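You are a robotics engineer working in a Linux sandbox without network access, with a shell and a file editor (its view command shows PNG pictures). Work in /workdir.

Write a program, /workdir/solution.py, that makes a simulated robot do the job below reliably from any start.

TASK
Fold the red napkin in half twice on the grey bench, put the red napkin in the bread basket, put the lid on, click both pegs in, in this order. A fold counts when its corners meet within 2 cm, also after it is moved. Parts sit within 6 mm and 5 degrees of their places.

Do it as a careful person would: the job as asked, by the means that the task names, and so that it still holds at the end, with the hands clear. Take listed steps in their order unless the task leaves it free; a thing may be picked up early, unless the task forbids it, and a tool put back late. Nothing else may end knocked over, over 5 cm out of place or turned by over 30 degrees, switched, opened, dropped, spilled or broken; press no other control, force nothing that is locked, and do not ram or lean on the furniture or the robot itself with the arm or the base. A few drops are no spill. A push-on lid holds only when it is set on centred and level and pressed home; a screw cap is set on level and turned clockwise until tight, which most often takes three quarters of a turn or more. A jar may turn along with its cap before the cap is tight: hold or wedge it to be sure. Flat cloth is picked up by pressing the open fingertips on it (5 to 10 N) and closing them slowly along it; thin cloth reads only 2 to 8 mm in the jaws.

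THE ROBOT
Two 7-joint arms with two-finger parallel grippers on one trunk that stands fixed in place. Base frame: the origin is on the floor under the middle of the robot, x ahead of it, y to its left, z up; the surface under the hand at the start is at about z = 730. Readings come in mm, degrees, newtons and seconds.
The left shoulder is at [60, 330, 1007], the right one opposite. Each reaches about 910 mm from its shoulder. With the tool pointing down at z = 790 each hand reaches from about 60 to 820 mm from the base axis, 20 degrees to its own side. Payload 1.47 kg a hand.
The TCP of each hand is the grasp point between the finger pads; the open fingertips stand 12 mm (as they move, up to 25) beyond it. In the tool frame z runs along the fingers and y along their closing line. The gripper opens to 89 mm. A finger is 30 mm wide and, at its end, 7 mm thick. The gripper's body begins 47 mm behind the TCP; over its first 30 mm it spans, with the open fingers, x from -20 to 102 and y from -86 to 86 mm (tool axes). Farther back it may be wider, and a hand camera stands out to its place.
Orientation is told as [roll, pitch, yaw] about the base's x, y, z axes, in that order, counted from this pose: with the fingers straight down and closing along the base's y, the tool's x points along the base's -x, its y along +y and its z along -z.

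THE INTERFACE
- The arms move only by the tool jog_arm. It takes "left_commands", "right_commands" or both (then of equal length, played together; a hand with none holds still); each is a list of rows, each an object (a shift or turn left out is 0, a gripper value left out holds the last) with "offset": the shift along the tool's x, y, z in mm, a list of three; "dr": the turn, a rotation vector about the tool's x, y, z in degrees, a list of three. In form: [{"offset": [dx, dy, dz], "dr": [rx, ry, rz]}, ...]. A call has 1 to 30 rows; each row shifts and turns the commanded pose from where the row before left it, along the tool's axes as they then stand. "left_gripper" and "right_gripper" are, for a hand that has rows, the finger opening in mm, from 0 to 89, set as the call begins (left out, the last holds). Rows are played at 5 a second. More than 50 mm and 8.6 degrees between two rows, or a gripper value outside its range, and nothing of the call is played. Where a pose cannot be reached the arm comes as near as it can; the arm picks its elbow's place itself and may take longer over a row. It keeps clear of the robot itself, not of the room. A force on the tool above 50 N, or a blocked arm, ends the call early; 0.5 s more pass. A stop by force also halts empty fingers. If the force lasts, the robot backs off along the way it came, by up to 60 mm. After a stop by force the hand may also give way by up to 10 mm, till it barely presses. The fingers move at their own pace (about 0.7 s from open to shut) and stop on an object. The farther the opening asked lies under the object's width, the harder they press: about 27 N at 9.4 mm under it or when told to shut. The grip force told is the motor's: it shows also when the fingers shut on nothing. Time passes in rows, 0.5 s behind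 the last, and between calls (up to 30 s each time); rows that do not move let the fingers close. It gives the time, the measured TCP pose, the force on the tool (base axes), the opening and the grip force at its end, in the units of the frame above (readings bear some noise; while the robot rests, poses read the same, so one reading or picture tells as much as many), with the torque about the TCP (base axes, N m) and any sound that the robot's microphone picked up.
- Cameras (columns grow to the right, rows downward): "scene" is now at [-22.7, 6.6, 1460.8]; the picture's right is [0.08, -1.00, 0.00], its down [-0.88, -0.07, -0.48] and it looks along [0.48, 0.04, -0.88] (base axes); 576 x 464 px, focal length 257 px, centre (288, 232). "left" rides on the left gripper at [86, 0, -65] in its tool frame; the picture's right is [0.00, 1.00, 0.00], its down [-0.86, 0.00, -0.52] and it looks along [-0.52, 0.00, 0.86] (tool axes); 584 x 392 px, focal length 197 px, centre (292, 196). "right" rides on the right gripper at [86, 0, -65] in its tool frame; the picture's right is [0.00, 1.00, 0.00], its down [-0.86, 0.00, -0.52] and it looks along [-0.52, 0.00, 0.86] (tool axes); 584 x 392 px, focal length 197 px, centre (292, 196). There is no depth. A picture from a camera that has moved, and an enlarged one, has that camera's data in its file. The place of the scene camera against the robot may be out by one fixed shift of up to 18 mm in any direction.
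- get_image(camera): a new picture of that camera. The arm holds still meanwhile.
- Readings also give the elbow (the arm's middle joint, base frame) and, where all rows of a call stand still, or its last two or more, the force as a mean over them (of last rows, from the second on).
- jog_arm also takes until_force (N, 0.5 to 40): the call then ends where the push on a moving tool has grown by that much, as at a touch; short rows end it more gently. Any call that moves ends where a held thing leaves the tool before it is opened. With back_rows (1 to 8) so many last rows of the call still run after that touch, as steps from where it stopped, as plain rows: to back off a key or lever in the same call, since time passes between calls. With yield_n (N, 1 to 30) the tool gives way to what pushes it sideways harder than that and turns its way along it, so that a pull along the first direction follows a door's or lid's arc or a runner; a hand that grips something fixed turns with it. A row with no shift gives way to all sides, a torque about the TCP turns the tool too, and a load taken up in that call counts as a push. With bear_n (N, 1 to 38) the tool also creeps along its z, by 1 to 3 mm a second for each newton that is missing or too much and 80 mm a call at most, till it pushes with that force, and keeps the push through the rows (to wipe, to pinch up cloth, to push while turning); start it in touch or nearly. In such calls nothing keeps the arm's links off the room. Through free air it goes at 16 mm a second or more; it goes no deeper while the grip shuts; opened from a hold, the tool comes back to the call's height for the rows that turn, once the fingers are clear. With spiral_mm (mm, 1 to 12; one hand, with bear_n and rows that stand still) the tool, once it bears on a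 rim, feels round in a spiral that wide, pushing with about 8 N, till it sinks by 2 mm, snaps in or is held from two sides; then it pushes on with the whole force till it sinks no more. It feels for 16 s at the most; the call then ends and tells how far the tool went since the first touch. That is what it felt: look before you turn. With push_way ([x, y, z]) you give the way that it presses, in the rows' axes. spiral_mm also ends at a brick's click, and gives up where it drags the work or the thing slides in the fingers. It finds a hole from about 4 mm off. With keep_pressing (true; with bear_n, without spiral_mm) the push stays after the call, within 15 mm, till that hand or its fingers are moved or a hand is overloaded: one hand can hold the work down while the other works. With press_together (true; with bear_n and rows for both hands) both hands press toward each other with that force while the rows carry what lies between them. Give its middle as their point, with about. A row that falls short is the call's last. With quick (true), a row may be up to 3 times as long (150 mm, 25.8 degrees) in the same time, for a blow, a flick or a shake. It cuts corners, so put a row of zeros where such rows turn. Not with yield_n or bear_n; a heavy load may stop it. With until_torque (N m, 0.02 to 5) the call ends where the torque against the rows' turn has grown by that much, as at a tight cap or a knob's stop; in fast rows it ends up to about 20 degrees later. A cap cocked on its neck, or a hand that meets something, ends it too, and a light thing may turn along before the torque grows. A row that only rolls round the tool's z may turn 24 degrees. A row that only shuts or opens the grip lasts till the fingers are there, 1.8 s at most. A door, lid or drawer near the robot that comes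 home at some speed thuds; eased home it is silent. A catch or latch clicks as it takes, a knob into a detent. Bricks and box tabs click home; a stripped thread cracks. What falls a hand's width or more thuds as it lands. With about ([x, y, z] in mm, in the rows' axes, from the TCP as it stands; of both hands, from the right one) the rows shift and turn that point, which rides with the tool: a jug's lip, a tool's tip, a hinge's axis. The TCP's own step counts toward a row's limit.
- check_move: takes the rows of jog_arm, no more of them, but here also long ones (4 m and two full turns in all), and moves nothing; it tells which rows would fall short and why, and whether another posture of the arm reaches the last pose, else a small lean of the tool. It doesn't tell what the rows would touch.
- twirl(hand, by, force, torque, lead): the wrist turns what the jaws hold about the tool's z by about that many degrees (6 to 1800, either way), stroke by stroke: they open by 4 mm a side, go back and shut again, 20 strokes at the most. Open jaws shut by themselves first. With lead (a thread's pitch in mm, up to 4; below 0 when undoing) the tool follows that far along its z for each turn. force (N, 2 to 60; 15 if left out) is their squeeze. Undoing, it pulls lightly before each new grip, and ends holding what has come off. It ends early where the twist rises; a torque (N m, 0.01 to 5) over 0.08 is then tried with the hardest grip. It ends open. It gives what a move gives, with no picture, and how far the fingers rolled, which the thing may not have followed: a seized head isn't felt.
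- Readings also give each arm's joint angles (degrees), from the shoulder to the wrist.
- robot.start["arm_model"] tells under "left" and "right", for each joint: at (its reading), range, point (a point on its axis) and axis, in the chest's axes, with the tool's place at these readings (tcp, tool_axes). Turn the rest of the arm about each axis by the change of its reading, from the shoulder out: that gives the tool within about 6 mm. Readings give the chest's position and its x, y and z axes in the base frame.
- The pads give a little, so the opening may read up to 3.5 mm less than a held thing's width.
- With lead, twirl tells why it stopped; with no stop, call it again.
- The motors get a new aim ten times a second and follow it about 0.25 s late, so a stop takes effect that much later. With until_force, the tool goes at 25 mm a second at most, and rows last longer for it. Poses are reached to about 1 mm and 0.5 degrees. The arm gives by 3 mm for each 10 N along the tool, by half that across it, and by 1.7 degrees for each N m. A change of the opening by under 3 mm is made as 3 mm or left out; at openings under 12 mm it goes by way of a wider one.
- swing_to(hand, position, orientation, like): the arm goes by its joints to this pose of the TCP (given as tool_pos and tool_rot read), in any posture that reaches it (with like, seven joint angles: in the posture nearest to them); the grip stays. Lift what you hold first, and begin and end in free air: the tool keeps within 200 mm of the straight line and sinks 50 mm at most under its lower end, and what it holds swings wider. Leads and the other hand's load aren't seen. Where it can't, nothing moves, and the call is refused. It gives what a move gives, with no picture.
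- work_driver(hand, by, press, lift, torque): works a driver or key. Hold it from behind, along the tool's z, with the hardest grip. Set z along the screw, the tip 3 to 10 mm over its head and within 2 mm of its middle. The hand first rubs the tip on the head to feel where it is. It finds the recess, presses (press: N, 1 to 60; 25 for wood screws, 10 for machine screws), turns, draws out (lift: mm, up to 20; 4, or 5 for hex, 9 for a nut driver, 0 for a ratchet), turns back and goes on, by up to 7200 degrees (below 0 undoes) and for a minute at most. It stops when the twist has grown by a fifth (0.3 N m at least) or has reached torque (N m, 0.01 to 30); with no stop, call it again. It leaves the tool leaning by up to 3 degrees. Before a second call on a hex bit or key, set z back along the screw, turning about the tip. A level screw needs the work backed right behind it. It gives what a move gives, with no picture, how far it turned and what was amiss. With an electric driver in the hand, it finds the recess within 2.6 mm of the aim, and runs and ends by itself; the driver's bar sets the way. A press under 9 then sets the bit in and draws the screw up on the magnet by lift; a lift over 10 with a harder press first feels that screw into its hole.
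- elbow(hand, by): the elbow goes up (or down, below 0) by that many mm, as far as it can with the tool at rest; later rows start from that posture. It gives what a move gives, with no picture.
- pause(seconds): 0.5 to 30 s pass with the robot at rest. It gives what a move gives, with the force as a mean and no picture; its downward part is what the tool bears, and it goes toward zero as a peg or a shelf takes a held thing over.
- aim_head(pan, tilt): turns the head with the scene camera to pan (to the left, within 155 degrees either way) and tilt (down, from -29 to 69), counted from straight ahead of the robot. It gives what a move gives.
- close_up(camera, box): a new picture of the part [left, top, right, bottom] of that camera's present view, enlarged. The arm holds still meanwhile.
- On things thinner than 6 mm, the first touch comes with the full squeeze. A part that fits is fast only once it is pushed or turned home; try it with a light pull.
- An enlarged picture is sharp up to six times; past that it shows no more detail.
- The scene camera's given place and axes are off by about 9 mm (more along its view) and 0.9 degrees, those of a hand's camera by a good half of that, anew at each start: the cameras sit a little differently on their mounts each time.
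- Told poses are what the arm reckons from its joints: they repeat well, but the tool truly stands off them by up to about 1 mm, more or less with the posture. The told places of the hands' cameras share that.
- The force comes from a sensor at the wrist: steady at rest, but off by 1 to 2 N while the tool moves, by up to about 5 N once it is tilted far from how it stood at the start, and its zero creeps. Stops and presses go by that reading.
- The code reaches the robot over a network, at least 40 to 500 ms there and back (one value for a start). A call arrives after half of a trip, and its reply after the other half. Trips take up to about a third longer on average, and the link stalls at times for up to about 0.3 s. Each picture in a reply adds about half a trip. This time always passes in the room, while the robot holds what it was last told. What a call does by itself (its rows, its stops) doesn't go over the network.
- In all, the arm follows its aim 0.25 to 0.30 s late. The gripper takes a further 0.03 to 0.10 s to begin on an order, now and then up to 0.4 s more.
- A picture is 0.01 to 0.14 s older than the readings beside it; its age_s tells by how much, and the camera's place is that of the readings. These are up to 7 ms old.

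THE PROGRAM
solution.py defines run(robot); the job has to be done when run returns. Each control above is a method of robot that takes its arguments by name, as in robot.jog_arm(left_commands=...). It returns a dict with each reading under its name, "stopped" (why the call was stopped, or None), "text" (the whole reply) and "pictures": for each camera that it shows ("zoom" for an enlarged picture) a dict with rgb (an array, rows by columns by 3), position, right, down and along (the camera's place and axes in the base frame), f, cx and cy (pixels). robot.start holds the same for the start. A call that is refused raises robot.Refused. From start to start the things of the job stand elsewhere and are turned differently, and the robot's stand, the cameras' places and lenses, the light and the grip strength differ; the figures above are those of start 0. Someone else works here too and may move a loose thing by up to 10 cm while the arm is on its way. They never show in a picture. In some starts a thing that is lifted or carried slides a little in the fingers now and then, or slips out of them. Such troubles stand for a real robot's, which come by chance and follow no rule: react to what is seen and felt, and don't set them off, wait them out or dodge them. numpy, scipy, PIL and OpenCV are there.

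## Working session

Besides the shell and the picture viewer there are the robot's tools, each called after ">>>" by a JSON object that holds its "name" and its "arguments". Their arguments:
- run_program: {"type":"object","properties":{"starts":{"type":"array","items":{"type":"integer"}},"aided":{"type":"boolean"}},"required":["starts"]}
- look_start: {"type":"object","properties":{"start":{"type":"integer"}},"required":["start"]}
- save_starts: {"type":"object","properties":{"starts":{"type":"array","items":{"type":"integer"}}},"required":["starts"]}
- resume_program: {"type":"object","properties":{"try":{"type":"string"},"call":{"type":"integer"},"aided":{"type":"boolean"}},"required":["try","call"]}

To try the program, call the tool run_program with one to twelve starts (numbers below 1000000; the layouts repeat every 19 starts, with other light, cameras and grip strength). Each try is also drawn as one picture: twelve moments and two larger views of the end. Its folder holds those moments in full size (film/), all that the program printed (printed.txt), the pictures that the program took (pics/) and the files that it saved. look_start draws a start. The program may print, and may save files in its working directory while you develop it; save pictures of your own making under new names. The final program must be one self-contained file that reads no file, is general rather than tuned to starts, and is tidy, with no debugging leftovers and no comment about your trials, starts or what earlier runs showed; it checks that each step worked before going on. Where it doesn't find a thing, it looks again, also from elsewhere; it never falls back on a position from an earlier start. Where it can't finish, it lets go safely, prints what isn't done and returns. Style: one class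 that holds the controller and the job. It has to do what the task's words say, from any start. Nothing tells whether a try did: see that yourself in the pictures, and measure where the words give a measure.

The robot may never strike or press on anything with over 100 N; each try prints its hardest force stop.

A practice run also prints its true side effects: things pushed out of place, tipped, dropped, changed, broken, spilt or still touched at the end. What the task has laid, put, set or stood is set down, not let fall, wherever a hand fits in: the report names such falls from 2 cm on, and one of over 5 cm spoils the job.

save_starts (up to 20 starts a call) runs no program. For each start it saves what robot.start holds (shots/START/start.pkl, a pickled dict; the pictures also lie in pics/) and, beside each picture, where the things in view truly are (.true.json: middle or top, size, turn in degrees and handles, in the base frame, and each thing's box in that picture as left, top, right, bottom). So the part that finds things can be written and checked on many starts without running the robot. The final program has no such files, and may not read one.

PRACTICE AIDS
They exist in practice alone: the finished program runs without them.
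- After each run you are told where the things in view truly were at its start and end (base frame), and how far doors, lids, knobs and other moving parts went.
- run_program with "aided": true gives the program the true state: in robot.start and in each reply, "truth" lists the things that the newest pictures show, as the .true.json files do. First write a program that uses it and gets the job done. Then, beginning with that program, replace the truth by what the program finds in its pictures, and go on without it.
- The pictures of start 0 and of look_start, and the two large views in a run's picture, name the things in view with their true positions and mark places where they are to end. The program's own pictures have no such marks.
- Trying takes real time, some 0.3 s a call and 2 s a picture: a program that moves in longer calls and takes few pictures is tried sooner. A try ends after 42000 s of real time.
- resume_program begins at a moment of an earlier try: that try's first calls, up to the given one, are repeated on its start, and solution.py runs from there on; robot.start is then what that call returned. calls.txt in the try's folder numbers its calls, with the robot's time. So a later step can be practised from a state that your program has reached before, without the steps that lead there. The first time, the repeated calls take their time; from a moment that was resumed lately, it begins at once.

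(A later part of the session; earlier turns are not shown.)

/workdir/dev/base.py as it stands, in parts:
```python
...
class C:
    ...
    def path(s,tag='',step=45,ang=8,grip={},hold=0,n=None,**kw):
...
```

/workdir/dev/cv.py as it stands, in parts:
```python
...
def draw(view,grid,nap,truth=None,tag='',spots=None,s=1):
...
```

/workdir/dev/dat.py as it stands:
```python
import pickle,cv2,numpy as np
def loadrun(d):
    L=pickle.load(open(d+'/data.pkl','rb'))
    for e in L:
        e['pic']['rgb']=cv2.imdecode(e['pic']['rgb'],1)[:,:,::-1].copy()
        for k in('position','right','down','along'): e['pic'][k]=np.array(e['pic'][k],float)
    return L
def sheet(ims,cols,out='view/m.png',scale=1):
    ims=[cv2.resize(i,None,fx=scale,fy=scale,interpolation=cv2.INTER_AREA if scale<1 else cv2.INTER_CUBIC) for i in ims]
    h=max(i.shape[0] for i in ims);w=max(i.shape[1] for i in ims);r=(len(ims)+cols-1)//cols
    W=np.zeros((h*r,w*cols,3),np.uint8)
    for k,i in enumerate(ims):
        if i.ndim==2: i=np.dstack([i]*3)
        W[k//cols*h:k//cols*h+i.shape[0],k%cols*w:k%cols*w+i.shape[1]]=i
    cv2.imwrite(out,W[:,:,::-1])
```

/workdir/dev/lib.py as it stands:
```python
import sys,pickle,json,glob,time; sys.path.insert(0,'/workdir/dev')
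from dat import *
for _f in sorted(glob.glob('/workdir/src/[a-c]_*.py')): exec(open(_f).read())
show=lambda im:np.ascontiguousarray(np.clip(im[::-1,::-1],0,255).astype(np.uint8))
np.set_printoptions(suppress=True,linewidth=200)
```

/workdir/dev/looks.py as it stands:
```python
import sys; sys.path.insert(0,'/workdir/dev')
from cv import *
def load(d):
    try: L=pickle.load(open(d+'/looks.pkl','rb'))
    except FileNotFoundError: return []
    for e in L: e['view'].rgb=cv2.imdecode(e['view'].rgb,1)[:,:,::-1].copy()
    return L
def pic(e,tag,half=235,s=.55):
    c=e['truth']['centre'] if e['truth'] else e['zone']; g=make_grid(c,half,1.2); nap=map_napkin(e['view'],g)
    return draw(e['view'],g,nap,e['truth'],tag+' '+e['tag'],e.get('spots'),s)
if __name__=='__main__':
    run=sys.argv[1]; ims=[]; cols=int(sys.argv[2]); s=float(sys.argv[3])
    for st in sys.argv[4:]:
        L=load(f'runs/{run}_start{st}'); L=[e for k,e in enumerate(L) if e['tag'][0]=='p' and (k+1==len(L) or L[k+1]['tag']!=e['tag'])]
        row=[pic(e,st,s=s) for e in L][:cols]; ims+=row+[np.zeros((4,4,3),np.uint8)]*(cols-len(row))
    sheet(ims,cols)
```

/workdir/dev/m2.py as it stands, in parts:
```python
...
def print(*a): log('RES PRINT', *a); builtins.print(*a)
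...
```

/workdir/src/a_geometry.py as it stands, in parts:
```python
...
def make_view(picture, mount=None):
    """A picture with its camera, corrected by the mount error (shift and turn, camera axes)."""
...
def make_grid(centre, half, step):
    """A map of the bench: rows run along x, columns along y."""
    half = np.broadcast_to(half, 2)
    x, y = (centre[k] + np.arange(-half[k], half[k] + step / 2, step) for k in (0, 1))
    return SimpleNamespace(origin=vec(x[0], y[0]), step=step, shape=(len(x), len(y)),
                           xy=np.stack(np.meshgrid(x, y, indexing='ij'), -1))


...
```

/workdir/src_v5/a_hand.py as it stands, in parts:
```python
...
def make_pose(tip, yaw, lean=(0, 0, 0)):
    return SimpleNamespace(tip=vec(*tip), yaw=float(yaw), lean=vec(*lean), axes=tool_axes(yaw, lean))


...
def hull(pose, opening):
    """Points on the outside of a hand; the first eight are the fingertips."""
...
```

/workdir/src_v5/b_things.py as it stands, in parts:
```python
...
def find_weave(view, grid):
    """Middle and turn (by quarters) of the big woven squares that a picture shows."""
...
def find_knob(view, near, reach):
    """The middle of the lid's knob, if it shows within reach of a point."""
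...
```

View /workdir/view/m.png

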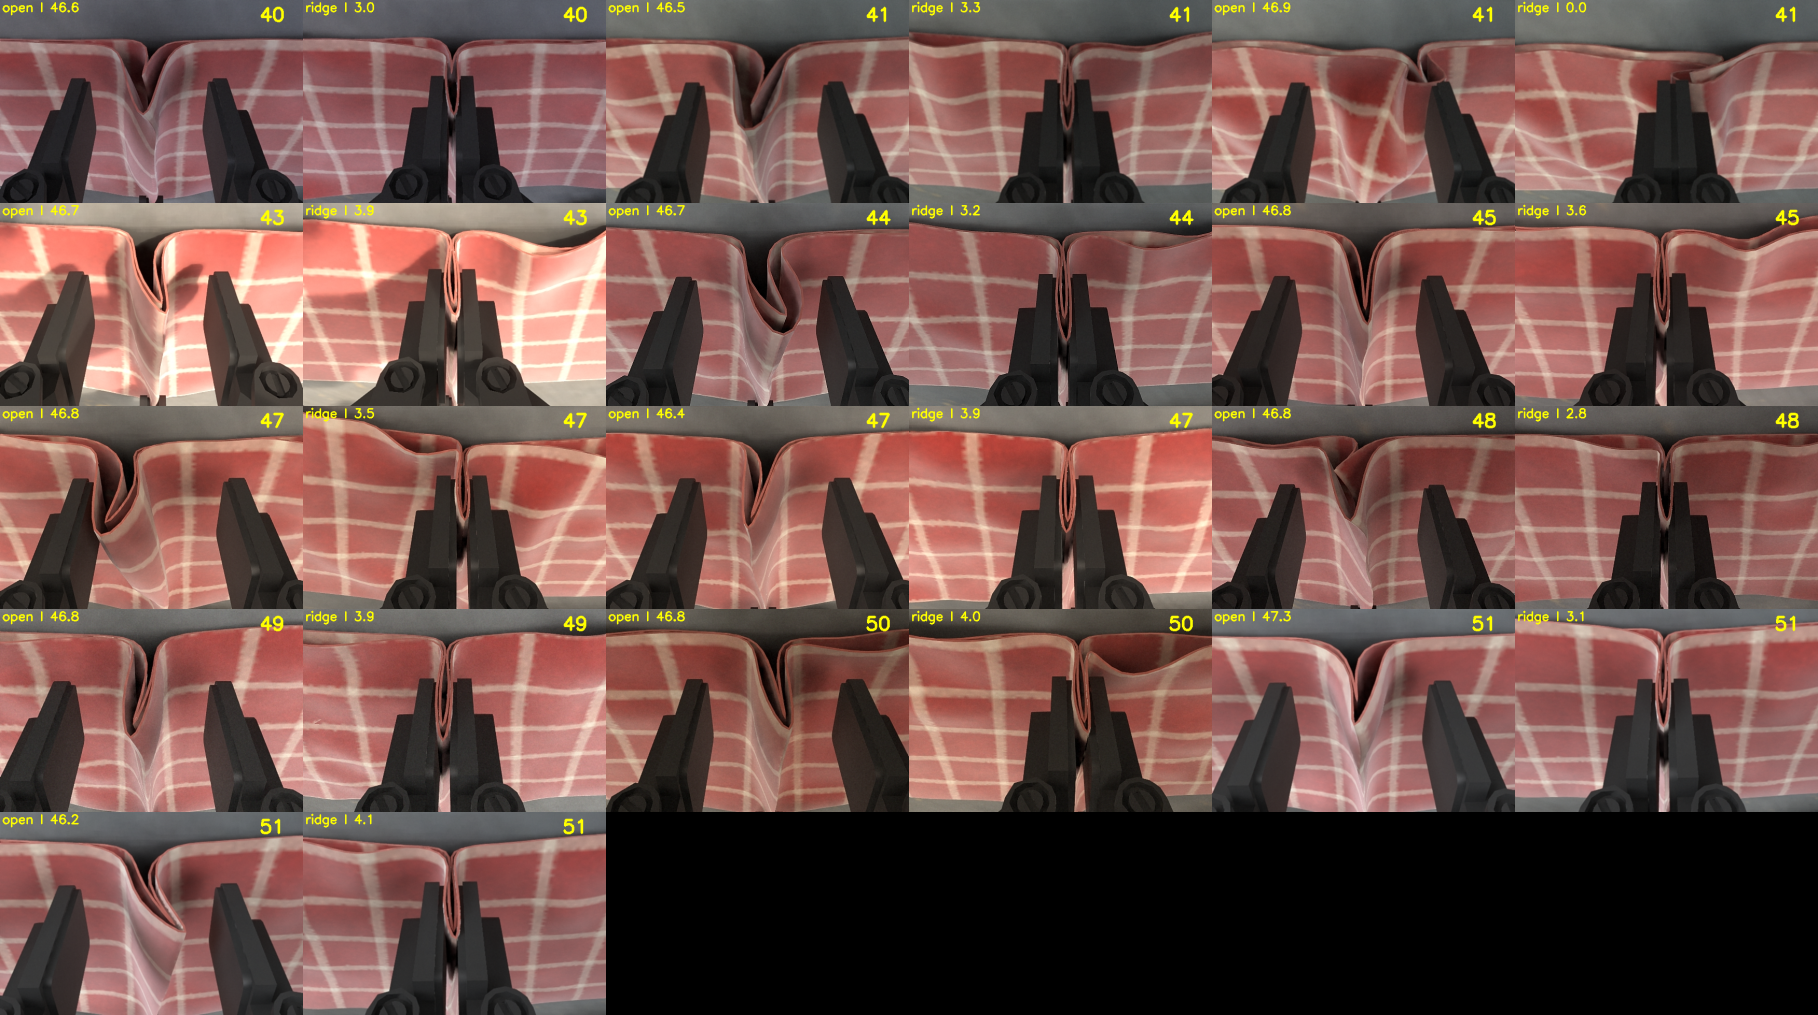

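```bash
cd /workdir; cat > dev/t2.py <<'EOF'
import sys; sys.path.insert(0,'/workdir/dev')
from looks import *
ims=[]
for d in sorted(glob.glob('runs/%s_*'%sys.argv[1])):
    L=load(d); last=None
    for e in L:
        if e['tag']!='curl': last=e; continue
        Q=np.array(e['truth']['own_corners']); k=int(np.argmax(Q@e['out']))
        if Q[k,2]-730<int(sys.argv[2]): continue
        g=make_grid(Q[k]-8*e['out'],40,.4); tag='%s c%d z%d'%(d.split('start')[-1],k,Q[k,2]-730)
        ims+=[draw(last['view'],g,None,e['truth'],tag,None,2.8),draw(e['view'],g,None,e['truth'],'',None,2.8)]
sheet(ims,8)
EOF
python3 dev/t2.py 112 5
```

```text
(no output)
```

View /workdir/view/m.png

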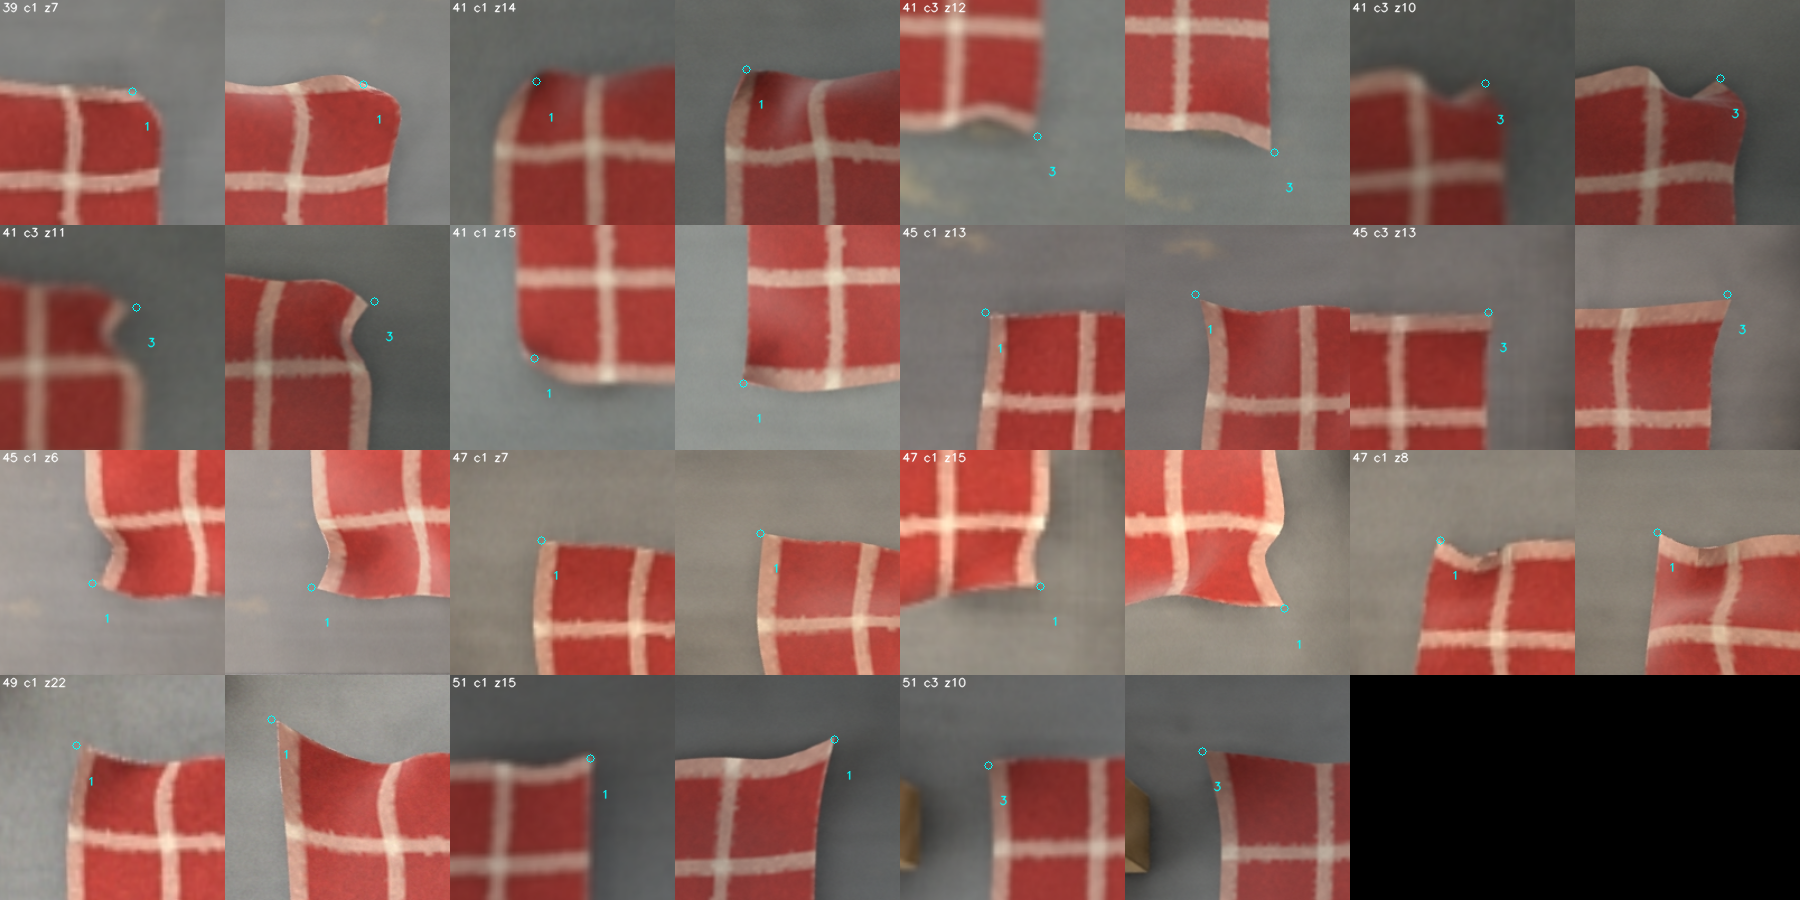

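```bash
cd /workdir; for s in 41 47 48; do echo "=== $s"; grep -n -B9 -A3 "passed its limit\|was blocked" runs/112_start$s/log.txt | cut -c1-260 | head -48; done
```

```text
=== 41
754-      l [345.   -0.4 734. ] y-109 l[ -5. -16.] F[-0.5, 0.2, 0.7] o50.2/0 J[9, 18, 35, 142, 17, 17, 97]
755-      r [ 308.5 -115.2  733.6] y81 l[ 3. 16.] F[-0.5, 1.3, 0.8] o49.5/0 J[-20, 0, 65, 162, 65, 10, 80]
756-#286 659.1 r14.9 spread/pinch/press/hold jog_ left=2 right=2 bear_n=8
757-      l [345.5  -1.2 732. ] y-109 l[ -5. -15.] F[-0.1, 3.0, 8.0][0.16, -0.06, -0.03] o50.5/1 J[9, 18, 35, 142, 16, 17, 97]
758-      r [ 309.9 -115.   731.9] y81 l[ 3. 16.] F[-0.9, -1.4, 10.2][-0.35, -0.06, 0.0] o50.5/2 J[-19, 1, 64, 162, 64, 9, 82]
759-#287 660.1 r15.5 advance_napkin/spread/pinch/hold jog_ left=1 right=1 leftG=0.0 rightG=0.0 bear_n=8
760-      l [343.6  -1.2 734.2] y-109 l[ -5. -15.] F[-0.4, 0.9, 1.1][-0.07, -0.07, 0.02] o18.2/3 J[10, 18, 34, 142, 16, 18, 98]
761-      r [ 312.7 -115.   734.9] y81 l[ 3. 16.] F[-0.5, 1.0, 3.1][-0.25, -0.18, -0.06] o24.4/1 J[-19, 0, 64, 162, 63, 9, 83]
762-      > stops so far: 1, the hardest at 50 N
763:      > stopped in row 1 (right hand): the force on the tool passed its limit at 50 N (the readings are from after the stop); the commanded pose is now the measured one
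764-#288 661.5 r28.2 advance_napkin/spread/pinch/hold jog_ left=1 right=1 leftG=0.0 rightG=0.0 bear_n=8
765-      l [343.7  -1.3 733.6] y-109 l[ -5. -15.] F[-1.4, 2.2, 6.8][0.14, -0.03, 0.03] o2.0/28 J[10, 18, 34, 142, 16, 18, 98]
766-      r [ 313.5 -113.9  735.4] y81 l[ 4. 16.] F[-1.3, 0.9, 8.9][-0.13, -0.11, -0.03] o7.9/9 J[-19, 0, 64, 162, 64, 9, 82]
=== 47
154-      r [348.  274.5 730.6] y-177 l[0. 0.] F[0.3, -1.2, 7.6][-0.13, 0.03, 0.01] o2.0/28 J[55, 55, 15, 71, -15, 55, 69]
155-#68 154.1 r8.2 advance_napkin/prepare_napkin/spread/pinch jog_ left=1 right=1
156-      l [649.6 256.9 738.4] y175 l[7. 0.] F[-0.1, 0.5, -0.2] o2.0/28 J[-7, 36, 15, 105, -18, 34, 15]
157-      r [345.9 272.8 736.2] y-177 l[0. 0.] F[-0.1, -0.3, -0.3] o2.0/28 J[55, 54, 15, 72, -14, 56, 69]
158-RES op [2.0, 2.0]
159-#69 156.4 r22.5 advance_napkin/prepare_napkin/spread jog_ left=20 right=20
160-      l [642.3 259.7 829.6] y-165 l[5. 2.] F[-7.3, -2.9, -1.7] o2.0/28 J[-4, 26, 14, 103, -12, 47, 30]
161-      r [388.4 186.9 864.5] y-155 l[4. 2.] F[2.4, 0.0, 2.0] o2.0/28 J[42, 30, 20, 92, -14, 57, 42]
162-      > stops so far: 1, the hardest at 50 N
163:      > stopped in row 8 (left hand): the force on the tool passed its limit at 50 N (the readings are from after the stop); the commanded pose is now the measured one
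164:RES PRINT Trying again: stopped in row 8 (left hand): the force on the tool passed its limit at 50 N (the readings are from after the stop); the commanded pose is now the measured one
165-#70 158.6 r19.9 recover/put_back/travel jog_ left=7 right=7
166-      l [651.7 259.4 755.3] y176 l[ 7. -0.] F[-1.9, 0.4, -0.4] o2.0/28 J[-6, 34, 14, 105, -14, 35, 12]
167-      r [341.8 273.6 750.6] y-177 l[-0.  0.] F[2.0, -0.1, -0.5] o2.0/29 J[55, 53, 15, 72, -14, 57, 68]
=== 48
611-      r [386.6 152.  734.4] y173 l[0. 0.] F[0.2, -2.7, 13.1][-0.13, 0.22, 0.03] o6.4/27 J[22, 46, 41, 99, -38, 49, 87]
612-#222 488.3 r4.9 advance_napkin/prepare_napkin/spread/pinch jog_ left=1 right=1
613-      l [678.6 128.6 735.4] y175 l[0. 0.] F[-0.2, -0.1, 0.0] o2.0/26 J[2, 52, 24, 78, -23, 55, 25]
614-      r [385.  150.2 739.5] y173 l[0. 0.] F[0.6, -0.2, 1.2] o2.0/26 J[21, 45, 41, 100, -38, 50, 87]
615-RES op [2.0, 2.0]
616-#223 491.3 r19.3 advance_napkin/prepare_napkin/spread jog_ left=20 right=20
617-      l [679.3 158.8 810.4] y-141 l[-5. -0.] F[0.0, -1.2, -3.5] o2.0/27 J[5, 48, 16, 69, -11, 70, 60]
618-      r [498.8 -25.1 930.7] y-140 l[5. 1.] F[-0.3, -1.1, 2.2] o1.7/25 J[-23, 21, 66, 107, -24, 62, 12]
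619-      > stops so far: 1
620:      > stopped in row 13 (left hand): the arm was blocked (hand on something outside); the commanded pose is now the measured one
621:RES PRINT Trying again: stopped in row 13 (left hand): the arm was blocked (hand on something outside); the commanded pose is now the measured one
622-#224 494.1 r20.0 recover/put_back/travel jog_ left=11 right=11
623-      l [686.  128.7 768.7] y175 l[ 0. -0.] F[-4.1, 0.1, 0.3] o2.0/28 J[2, 50, 23, 75, -20, 58, 23]
624-      r [384.7 153.  753.1] y173 l[0. 0.] F[4.1, 0.2, 1.2] o1.7/25 J[21, 44, 41, 99, -36, 51, 86]
```

```bash
cd /workdir; cat > dev/t3.py <<'EOF'
import sys; sys.path.insert(0,'/workdir/dev')
from lib import *
for st,tip,yaw,lean in ((47,(642.3,259.7,829.6),-165,(5,2,0)),(48,(679.3,158.8,810.4),-141,(-5,0,0))):
    s=pickle.load(open(sorted(glob.glob(f'runs/112_start{st}/state_*'))[0],'rb')); P=hull(make_pose(tip,yaw,lean),2)
    k=np.argmax(P[:,0]); print(st,s['wall'],P[k],'sill at',s['wall']-32)
EOF
python3 dev/t3.py; grep -n "RES PRINT\|stand_peg\|press_peg\|heard\|hand_over" -A1 runs/112_start44/log.txt | sed 's/ J\[.*//' | grep -v "^--" | cut -c1-170 | tail -90
```

```text
47 773.0 [743.62977372 268.9624617  949.28075769] sill at 741.0
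48 823.0 [784.85288609 216.22022802 911.58550119] sill at 791.0
651:#293 630.3 r2.8 click_peg/press_peg/hold jog_ right=1 rightG=0.0
652-      r [ 535.2 -160.6  822.3] y53 l[-0. -0.] F[-0.4, 0.9, -0.1] o0.0/23
653:#294 631.9 r3.5 click_peg/press_peg/travel jog_ right=4
654-      r [ 535.3 -163.   814.4] y53 l[0. 0.] F[-0.1, 0.9, 0.1] o0.0/23
655:#295 634.0 r5.9 click_peg/press_peg jog_ right=8 until_force=2
656-      r [ 534.5 -162.1  802.2] y53 l[0. 0.] F[-0.2, 0.6, 0.1] o0.0/22
658:#296 635.2 r4.9 click_peg/press_peg jog_ right=2
659-      r [ 533.7 -162.4  801.9] y53 l[0. 0.] F[0.8, 1.5, 2.6] o0.0/22
660:#297 636.5 r5.6 click_peg/press_peg jog_ right=3
661-      r [ 534.  -162.2  811.5] y53 l[0. 0.] F[0.0, 0.8, -0.2] o0.0/23
662:      > heard: snap
663:#298 638.7 r4.8 click_peg/press_peg jog_ right=7 until_force=2
664-      r [ 534.1 -162.5  797.5] y53 l[0. 0.] F[-0.1, 0.4, 0.4] o0.0/23
666:#299 639.9 r3.7 click_peg/press_peg jog_ right=2
667-      r [ 534.7 -163.5  846.9] y53 l[0. 0.] F[-0.3, 0.9, -0.2] o0.0/23
677:#304 656.5 r10.3 stand_peg/fetch_peg/take_peg/travel jog_ left=20 leftG=26.0
678-      l [594.8 460.8 759.1] y138 l[-0.  0.] F[-0.4, 0.2, -0.3] o26.5/0
679:#305 658.7 r5.5 click_peg/stand_peg/fetch_peg/take_peg jog_ left=5 until_force=8
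680-      l [596.4 461.3 731.4] y138 l[0. 0.] F[-0.4, 0.6, -0.2] o26.5/0
681:#306 659.8 r2.7 stand_peg/fetch_peg/take_peg/hold jog_ left=1 leftG=0.0
682-      l [595.8 460.9 731.3] y138 l[0. 0.] F[-0.7, 0.4, -0.3] o7.6/28
683:#307 664.8 r12.5 click_peg/stand_peg/hand_over/travel jog_ left=21 right=21 leftG=0.0 rightG=40.0
684-      l [473.2 100.  804.9] y-90 l[  0. -45.] F[-0.6, 0.9, -0.9] o7.6/28
686:#308 665.9 r2.6 click_peg/stand_peg/hand_over jog_ left=2 right=2
687-      l [473.6 100.5 804.5] y-90 l[  0. -45.] F[-0.5, 0.7, -0.5] o7.6/28
689:#309 667.5 r3.6 click_peg/stand_peg/hand_over jog_ right=4 until_force=6
690-      r [470.7  86.3 831.1] y180 l[ 0. 45.] F[-2.1, 2.6, 0.0] o40.0/0
691:#310 668.9 r3.3 click_peg/stand_peg/hand_over/hold jog_ right=1 rightG=0.0
692-      r [470.7  86.2 831.5] y180 l[ 0. 45.] F[-2.1, 2.4, 0.4] o20.8/28
693:#311 670.2 r3.8 click_peg/stand_peg/hand_over/hold jog_ left=1 leftG=40.0
694-      l [473.6 100.3 804.4] y-90 l[  0. -45.] F[-0.4, 0.7, -0.6] o39.2/0
695:#312 672.0 r4.0 click_peg/stand_peg/hand_over jog_ left=5
696-      l [472.9 142.9 847.5] y-90 l[ -0. -45.] F[-0.4, 1.1, -0.8] o39.2/0
699:#314 678.9 r11.7 click_peg/stand_peg/look/travel jog_ right=17
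700-      r [ 341.3 -480.1  876.4] y-102 l[-0. -0.] F[0.1, 0.8, -0.4] o20.5/28
701:#315 678.9 r1.2 click_peg/stand_peg/look/picture clos camera=right box=[222, 25, 360, 118]
702:#316 685.4 r18.3 click_peg/stand_peg/look/travel jog_ right=27
703-      r [ 376.4 -309.7  873.9] y78 l[0. 0.] F[-0.2, 0.6, -0.2] o20.5/28
704:#317 685.4 r1.3 click_peg/stand_peg/look/picture clos camera=right box=[223, 24, 363, 118]
705:#318 691.0 r15.2 click_peg/stand_peg/travel jog_ right=23
706-      r [ 355.2 -397.3  812.3] y-128 l[ 0. -0.] F[-0.7, 0.7, -0.1] o20.5/28
707:#319 692.8 r10.8 click_peg/stand_peg jog_ right=7 until_force=10
708-      r [ 356.5 -396.1  801.4] y-128 l[-0. -0.] F[-0.2, 0.9, -0.1] o20.5/28
710:#320 710.1 r97.3 click_peg/stand_peg/hold jog_ right=3 bear_n=10 spiral_mm=4
711-      r [ 355.9 -401.1  795.9] y-128 l[ 1. -0.] F[3.5, 0.2, 7.1][-0.2, -0.3, 0.01] o20.8/28
713:#321 711.5 r7.3 click_peg/stand_peg jog_ right=3
714-      r [ 351.3 -399.6  820.7] y-128 l[-0.  0.] F[-0.4, 0.5, -0.6] o20.8/28
715:RES PRINT Trying again: the peg does not enter its hole
716-#322 712.6 r4.0 recover/put_back/hold jog_ left=1 leftG=57.2
731:RES PRINT Trying again: the lid or the basket is not seen
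732-#330 727.0 r3.3 recover/put_back/hold jog_ left=1 leftG=75.2
747:#338 742.1 r9.9 click_peg/stand_peg/look/travel jog_ right=11
748-      r [ 375.6 -310.5  874.6] y78 l[0. 0.] F[-0.3, 0.7, -0.3] o20.5/28
749:#339 742.1 r1.6 click_peg/stand_peg/look/picture clos camera=right box=[225, 28, 362, 120]
750:#340 748.7 r16.7 click_peg/stand_peg/look/travel jog_ right=27
751-      r [ 339.3 -477.7  874.6] y-103 l[-0. -0.] F[0.0, 0.8, -0.2] o20.5/28
752:#341 748.7 r1.8 click_peg/stand_peg/look/picture clos camera=right box=[224, 27, 362, 119]
753:#342 751.0 r5.9 click_peg/stand_peg/travel jog_ right=6
754-      r [ 355.4 -404.8  812.4] y-126 l[-0.  0.] F[-0.4, 0.6, -0.1] o20.5/28
755:#343 752.6 r10.6 click_peg/stand_peg jog_ right=7 until_force=10
756-      r [ 355.4 -404.8  805.3] y-126 l[-0.  0.] F[-0.2, 0.3, -0.1] o20.5/28
758:#344 770.0 r107.0 click_peg/stand_peg/hold jog_ right=3 bear_n=10 spiral_mm=4
759-      r [ 352.8 -408.1  794.6] y-126 l[ 1. -0.] F[2.0, -3.6, 7.8][-0.21, -0.18, 0.01] o20.8/28
761:#345 771.4 r5.2 click_peg/stand_peg jog_ right=3
762-      r [ 348.1 -405.1  819.9] y-126 l[ 0. -0.] F[-0.3, 0.6, -0.2] o20.8/28
763:RES PRINT Trying again: the peg does not enter its hole
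764-#346 772.5 r3.5 recover/put_back/hold jog_ left=1 leftG=89.0
779:#354 789.5 r8.5 click_peg/stand_peg/look/travel jog_ right=11
780-      r [ 377.4 -318.4  875.3] y76 l[-0.  0.] F[-0.4, 0.8, -0.2] o20.8/28
781:#355 789.5 r1.8 click_peg/stand_peg/look/picture clos camera=right box=[222, 26, 359, 118]
782:#356 796.0 r15.4 click_peg/stand_peg/look/travel jog_ right=27
783-      r [ 337.2 -487.2  875. ] y-104 l[0. 0.] F[-0.3, 0.6, 0.2] o20.8/27
784:#357 796.0 r1.3 click_peg/stand_peg/look/picture clos camera=right box=[223, 27, 359, 119]
785:#358 798.3 r6.5 click_peg/stand_peg/travel jog_ right=6
786-      r [ 346.8 -423.8  811.9] y-124 l[-0. -0.] F[-0.5, 0.5, -0.1] o20.8/27
787:#359 800.4 r7.7 click_peg/stand_peg jog_ right=7 until_force=10
788-      r [ 349.1 -424.4  786.7] y-124 l[-0. -0.] F[-1.3, -1.0, 5.0] o20.8/28
789:#360 802.2 r5.1 click_peg/stand_peg/let_go/hold jog_ right=1 rightG=40.0
790-      r [ 348.9 -424.3  786.5] y-124 l[-0. -0.] F[-0.1, 0.9, 0.2] o39.7/0
791:#361 803.4 r2.0 click_peg/stand_peg/let_go jog_ right=2
792-      r [ 348.5 -424.1  823.3] y-124 l[-0. -0.] F[-0.2, 0.7, -0.2] o39.7/0
793:#362 804.7 r2.2 click_peg/press_peg/hold jog_ right=1 rightG=0.0
794-      r [ 348.6 -423.7  823.2] y-124 l[-0. -0.] F[-0.1, 0.5, -0.3] o0.0/24
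795:#363 806.3 r2.9 click_peg/press_peg/travel jog_ right=4
796-      r [ 350.7 -422.   814.2] y-124 l[-0. -0.] F[0.1, 0.8, -0.2] o0.0/23
797:#364 808.6 r7.3 click_peg/press_peg jog_ right=8 until_force=2
798-      r [ 351.  -421.6  797.8] y-124 l[0. 0.] F[0.1, 0.7, 0.2] o0.0/22
800:#365 809.7 r7.1 click_peg/press_peg jog_ right=2
801-      r [ 350.4 -422.   845.8] y-124 l[-0.  0.] F[-0.2, 0.8, -0.6] o0.0/23
807:RES PRINT The job is done.
```

```bash
cd /workdir; for d in runs/*; do if grep -q "press_peg" $d/log.txt 2>/dev/null; then echo -n "$(basename $d):$(grep -c 'heard: .*snap' $d/log.txt)/$(grep -c 'press_peg/hold' $d/log.txt) "; fi; done; echo; grep -h "heard" runs/*/log.txt | sed 's/[0-9.]\+/N/g' | sort | uniq -c; grep -n "not seen" -B14 runs/112_start44/log.txt | grep "^[0-9]*-#" | cut -c1-120 | head -30; ls runs/112_start44/pics | wc -l; ls runs/112_start44/pics | head -8
```

```text
031_start26:0/0 035_start26:0/0 038_start26:1/1 089_start24:2/2 089_start26:2/2 089_start29:2/9 089_start30:2/2 099_start33:2/2 112_start44:1/2 112_start45:2/2 112_start49:2/2 112_start50:2/2 
     20       > heard: snap
      3       > heard: thud
447-#194 417.3 r2.7 recover/put_back jog_ left=3 right=3
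450-#195 420.3 r6.0 recover/rest/travel jog_ left=11 right=11
453-#196 422.6 r4.7 recover/survey/travel jog_ left=8 right=8
456-#197 422.6 r1.2 recover/survey/picture get_ camera=left
457-#198 422.6 r1.3 recover/survey/picture get_ camera=right
458-#199 426.8 r6.7 recover/survey/travel jog_ left=14
460-#200 426.8 r1.4 recover/survey/picture get_ camera=left
568-#251 535.7 r2.9 recover/ease_arms/straighten jog_ left=4
570-#252 540.4 r8.1 recover/ease_arms/straighten swin hand=left position=[380.0, 330.0, 1105.0] orientation=[0, 0, 200] 
572-#253 543.8 r5.7 recover/survey/travel jog_ left=13 right=13
575-#254 543.8 r1.2 recover/survey/picture get_ camera=left
576-#255 543.8 r1.2 recover/survey/picture get_ camera=right
577-#256 548.0 r6.3 recover/survey/travel jog_ left=14
579-#257 548.0 r1.1 recover/survey/picture get_ camera=left
718-#323 714.0 r5.1 recover/put_back jog_ left=3
720-#324 718.7 r14.0 recover/rest/travel jog_ left=20 right=20
723-#325 721.1 r6.4 recover/survey/travel jog_ left=8 right=8
726-#326 721.1 r1.6 recover/survey/picture get_ camera=left
727-#327 721.1 r1.6 recover/survey/picture get_ camera=right
728-#328 725.4 r8.4 recover/survey/travel jog_ left=14
730-#329 725.4 r1.2 recover/survey/picture get_ camera=left
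174
000_left.json
000_left.png
000_right.json
000_right.png
000_scene.json
000_scene.png
001_left.json
001_left.png
```

```bash
cd /workdir; cat runs/112_start44/pics/001_left.json; echo; sed -n '195,202p' runs/112_start44/calls.txt; ls runs/112_start44/pics/*.png | sed 's/.*\///' | tr '\n' ' '; grep -n "get_\|clos" runs/112_start44/log.txt | awk '{print NR, $1,$4,$6}' | tr '\n' ';' | cut -c1-6000
```

```text
{"position": [320.1, 220.2, 1114.8], "right": [-0.0007, 1.0, 0.0001], "down": [0.8553, 0.0005, 0.5181], "along": [0.5181, 0.0004, -0.8553], "f": 196.6, "cx": 292.0, "cy": 196.0, "age_s": 0.073}
195 420.3 s jog_arm
196 422.6 s jog_arm
197 422.9 s get_image
198 423.2 s get_image
199 426.8 s jog_arm
200 427.1 s get_image
201 428.5 s jog_arm
202 429.8 s jog_arm
000_left.png 000_right.png 000_scene.png 001_left.png 002_right.png 003_zoom.png 004_zoom.png 012_left.png 013_right.png 016_left.png 018_zoom.png 021_zoom.png 023_zoom.png 026_zoom.png 040_zoom.png 057_zoom.png 059_zoom.png 071_zoom.png 086_zoom.png 096_zoom.png 098_zoom.png 101_zoom.png 109_scene.png 115_zoom.png 126_zoom.png 128_zoom.png 131_scene.png 140_zoom.png 144_zoom.png 152_zoom.png 159_zoom.png 161_zoom.png 163_zoom.png 166_left.png 177_left.png 178_right.png 180_left.png 183_zoom.png 185_zoom.png 187_zoom.png 190_left.png 204_zoom.png 206_zoom.png 208_right.png 220_zoom.png 222_zoom.png 232_left.png 233_right.png 235_left.png 241_left.png 242_right.png 244_left.png 247_zoom.png 250_zoom.png 260_zoom.png 262_zoom.png 272_left.png 273_right.png 275_left.png 278_zoom.png 282_zoom.png 294_left.png 295_right.png 297_left.png 302_left.png 303_right.png 305_left.png 308_zoom.png 312_zoom.png 327_zoom.png 329_zoom.png 346_zoom.png 359_zoom.png 361_zoom.png 371_left.png 372_right.png 374_left.png 379_left.png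 380_right.png 382_left.png 384_zoom.png 387_zoom.png 396_left.png 397_right.png 399_left.png 402_zoom.png 404_zoom.png 1 1:#1 recover/calibrate camera=left;2 2:#2 recover/calibrate camera=right;3 3:#3 recover/calibrate camera=left;4 4:#4 recover/calibrate camera=right;5 16:#10 recover/survey/picture camera=left;6 17:#11 recover/survey/picture camera=right;7 20:#13 recover/survey/picture camera=left;8 23:#15 note_weaves/locate/look/picture camera=right;9 26:#17 note_weaves/locate/look/picture camera=left;10 30:#19 advance_napkin/view_napkin/picture camera=left;11 34:#21 clear_zone/examine/look/picture camera=left;12 58:#32 advance_napkin/view_napkin/picture camera=left;13 95:#44 advance_napkin/view_napkin/picture camera=left;14 99:#46 clear_zone/examine/look/picture camera=left;15 118:#55 advance_napkin/view_napkin/picture camera=left;16 156:#67 advance_napkin/view_napkin/picture camera=left;17 179:#75 advance_napkin/view_napkin/picture camera=left;18 184:#77 prepare_napkin/<genexpr>/curl/picture camera=left;19 190:#79 prepare_napkin/<genexpr>/curl/picture camera=left;20 212:#86 fold_once/lay_fold/where/own camera=scene;21 226:#91 advance_napkin/view_napkin/picture camera=left;22 250:#101 advance_napkin/fold_again/tips camera=left;23 253:#103 advance_napkin/fold_again/tips camera=left;24 258:#105 fold_again/lay_fold/where/own camera=scene;25 278:#113 advance_napkin/view_napkin/picture camera=left;26 287:#116 advance_napkin/locate/look/picture camera=right;27 302:#124 advance_napkin/put_napkin/scoop/tips camera=right;28 315:#130 advance_napkin/view_napkin/picture camera=right;29 319:#132 advance_napkin/stowed_miss/look/picture camera=right;30 327:#134 measure_lid/locate/look/picture camera=left;31 330:#136 put_lid/carry_lid/picture camera=left;32 355:#146 recover/survey/picture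 camera=left;33 356:#147 recover/survey/picture camera=right;34 359:#149 recover/survey/picture camera=left;35 364:#152 note_weaves/locate/look/picture camera=right;36 367:#154 note_weaves/locate/look/picture camera=left;37 370:#156 measure_lid/locate/look/picture camera=left;38 373:#158 put_lid/carry_lid/picture camera=left;39 399:#171 put_lid/locate/look/picture camera=right;40 402:#173 measure_lid/locate/look/picture camera=right;41 405:#175 put_lid/carry_lid/picture camera=right;42 427:#186 measure_lid/locate/look/picture camera=right;43 432:#188 fetch_peg/examine/look/picture camera=left;44 456:#197 recover/survey/picture camera=left;45 457:#198 recover/survey/picture camera=right;46 460:#200 recover/survey/picture camera=left;47 474:#205 recover/survey/picture camera=left;48 475:#206 recover/survey/picture camera=right;49 478:#208 recover/survey/picture camera=left;50 483:#211 click_peg/peg_stands/look/picture camera=right;51 488:#214 fetch_peg/examine/look/picture camera=left;52 506:#223 fetch_peg/examine/look/picture camera=left;53 509:#225 fetch_peg/examine/look/picture camera=left;54 533:#234 recover/survey/picture camera=left;55 534:#235 recover/survey/picture camera=right;56 537:#237 recover/survey/picture camera=left;57 542:#240 click_peg/peg_stands/look/picture camera=right;58 547:#243 fetch_peg/examine/look/picture camera=left;59 575:#254 recover/survey/picture camera=left;60 576:#255 recover/survey/picture camera=right;61 579:#257 recover/survey/picture camera=left;62 593:#262 recover/survey/picture camera=left;63 594:#263 recover/survey/picture camera=right;64 597:#265 recover/survey/picture camera=left;65 602:#268 click_peg/peg_stands/look/picture camera=right;66 607:#271 fetch_peg/examine/look/picture camera=left;67 637:#285 click_peg/stand_peg/look/picture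 camera=right;68 640:#287 click_peg/stand_peg/look/picture camera=right;69 676:#303 fetch_peg/examine/look/picture camera=left;70 701:#315 click_peg/stand_peg/look/picture camera=right;71 704:#317 click_peg/stand_peg/look/picture camera=right;72 726:#326 recover/survey/picture camera=left;73 727:#327 recover/survey/picture camera=right;74 730:#329 recover/survey/picture camera=left;75 742:#334 recover/survey/picture camera=left;76 743:#335 recover/survey/picture camera=right;77 746:#337 recover/survey/picture camera=left;78 749:#339 click_peg/stand_peg/look/picture camera=right;79 752:#341 click_peg/stand_peg/look/picture camera=right;80 774:#350 recover/survey/picture camera=left;81 775:#351 recover/survey/picture camera=right;82 778:#353 recover/survey/picture camera=left;83 781:#355 click_peg/stand_peg/look/picture camera=right;84 784:#357 click_peg/stand_peg/look/picture camera=right;
```

```bash
cd /workdir; cat > dev/t4.py <<'EOF'
import sys; sys.path.insert(0,'/workdir/dev')
from lib import *
def pv(f):
    j=json.load(open(f[:-4]+'.json')); j['rgb']=cv2.imread(f)[:,:,::-1].copy(); return make_view(j)
if __name__=='__main__':
  d='runs/112_start44/pics/'; wall=pickle.load(open(sorted(glob.glob('runs/112_start44/state_*'))[0],'rb'))['wall']
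  grid=make_grid((wall-300,0),(296,760),2.); ims=[]
  for tr in (('232_left','233_right','235_left'),('241_left','242_right','244_left'),('371_left','372_right','374_left')):
    for n in tr:
        v=pv(d+n+'.png'); ws=find_weave(v,grid); print(n,[(w.centre[:2].round(),w.whole,find_knob(v,w.centre,150)) for w in ws]); ims.append(v.rgb)
  sheet(ims,3)
EOF
python3 dev/t4.py
```

```text
232_left []
233_right [(array([ 447., -339.]), False, None)]
235_left []
241_left []
242_right [(array([ 448., -269.]), True, array([ 446.29719397, -254.11132359,  774.        ]))]
244_left []
371_left []
372_right [(array([ 440., -344.]), False, None)]
374_left []
```

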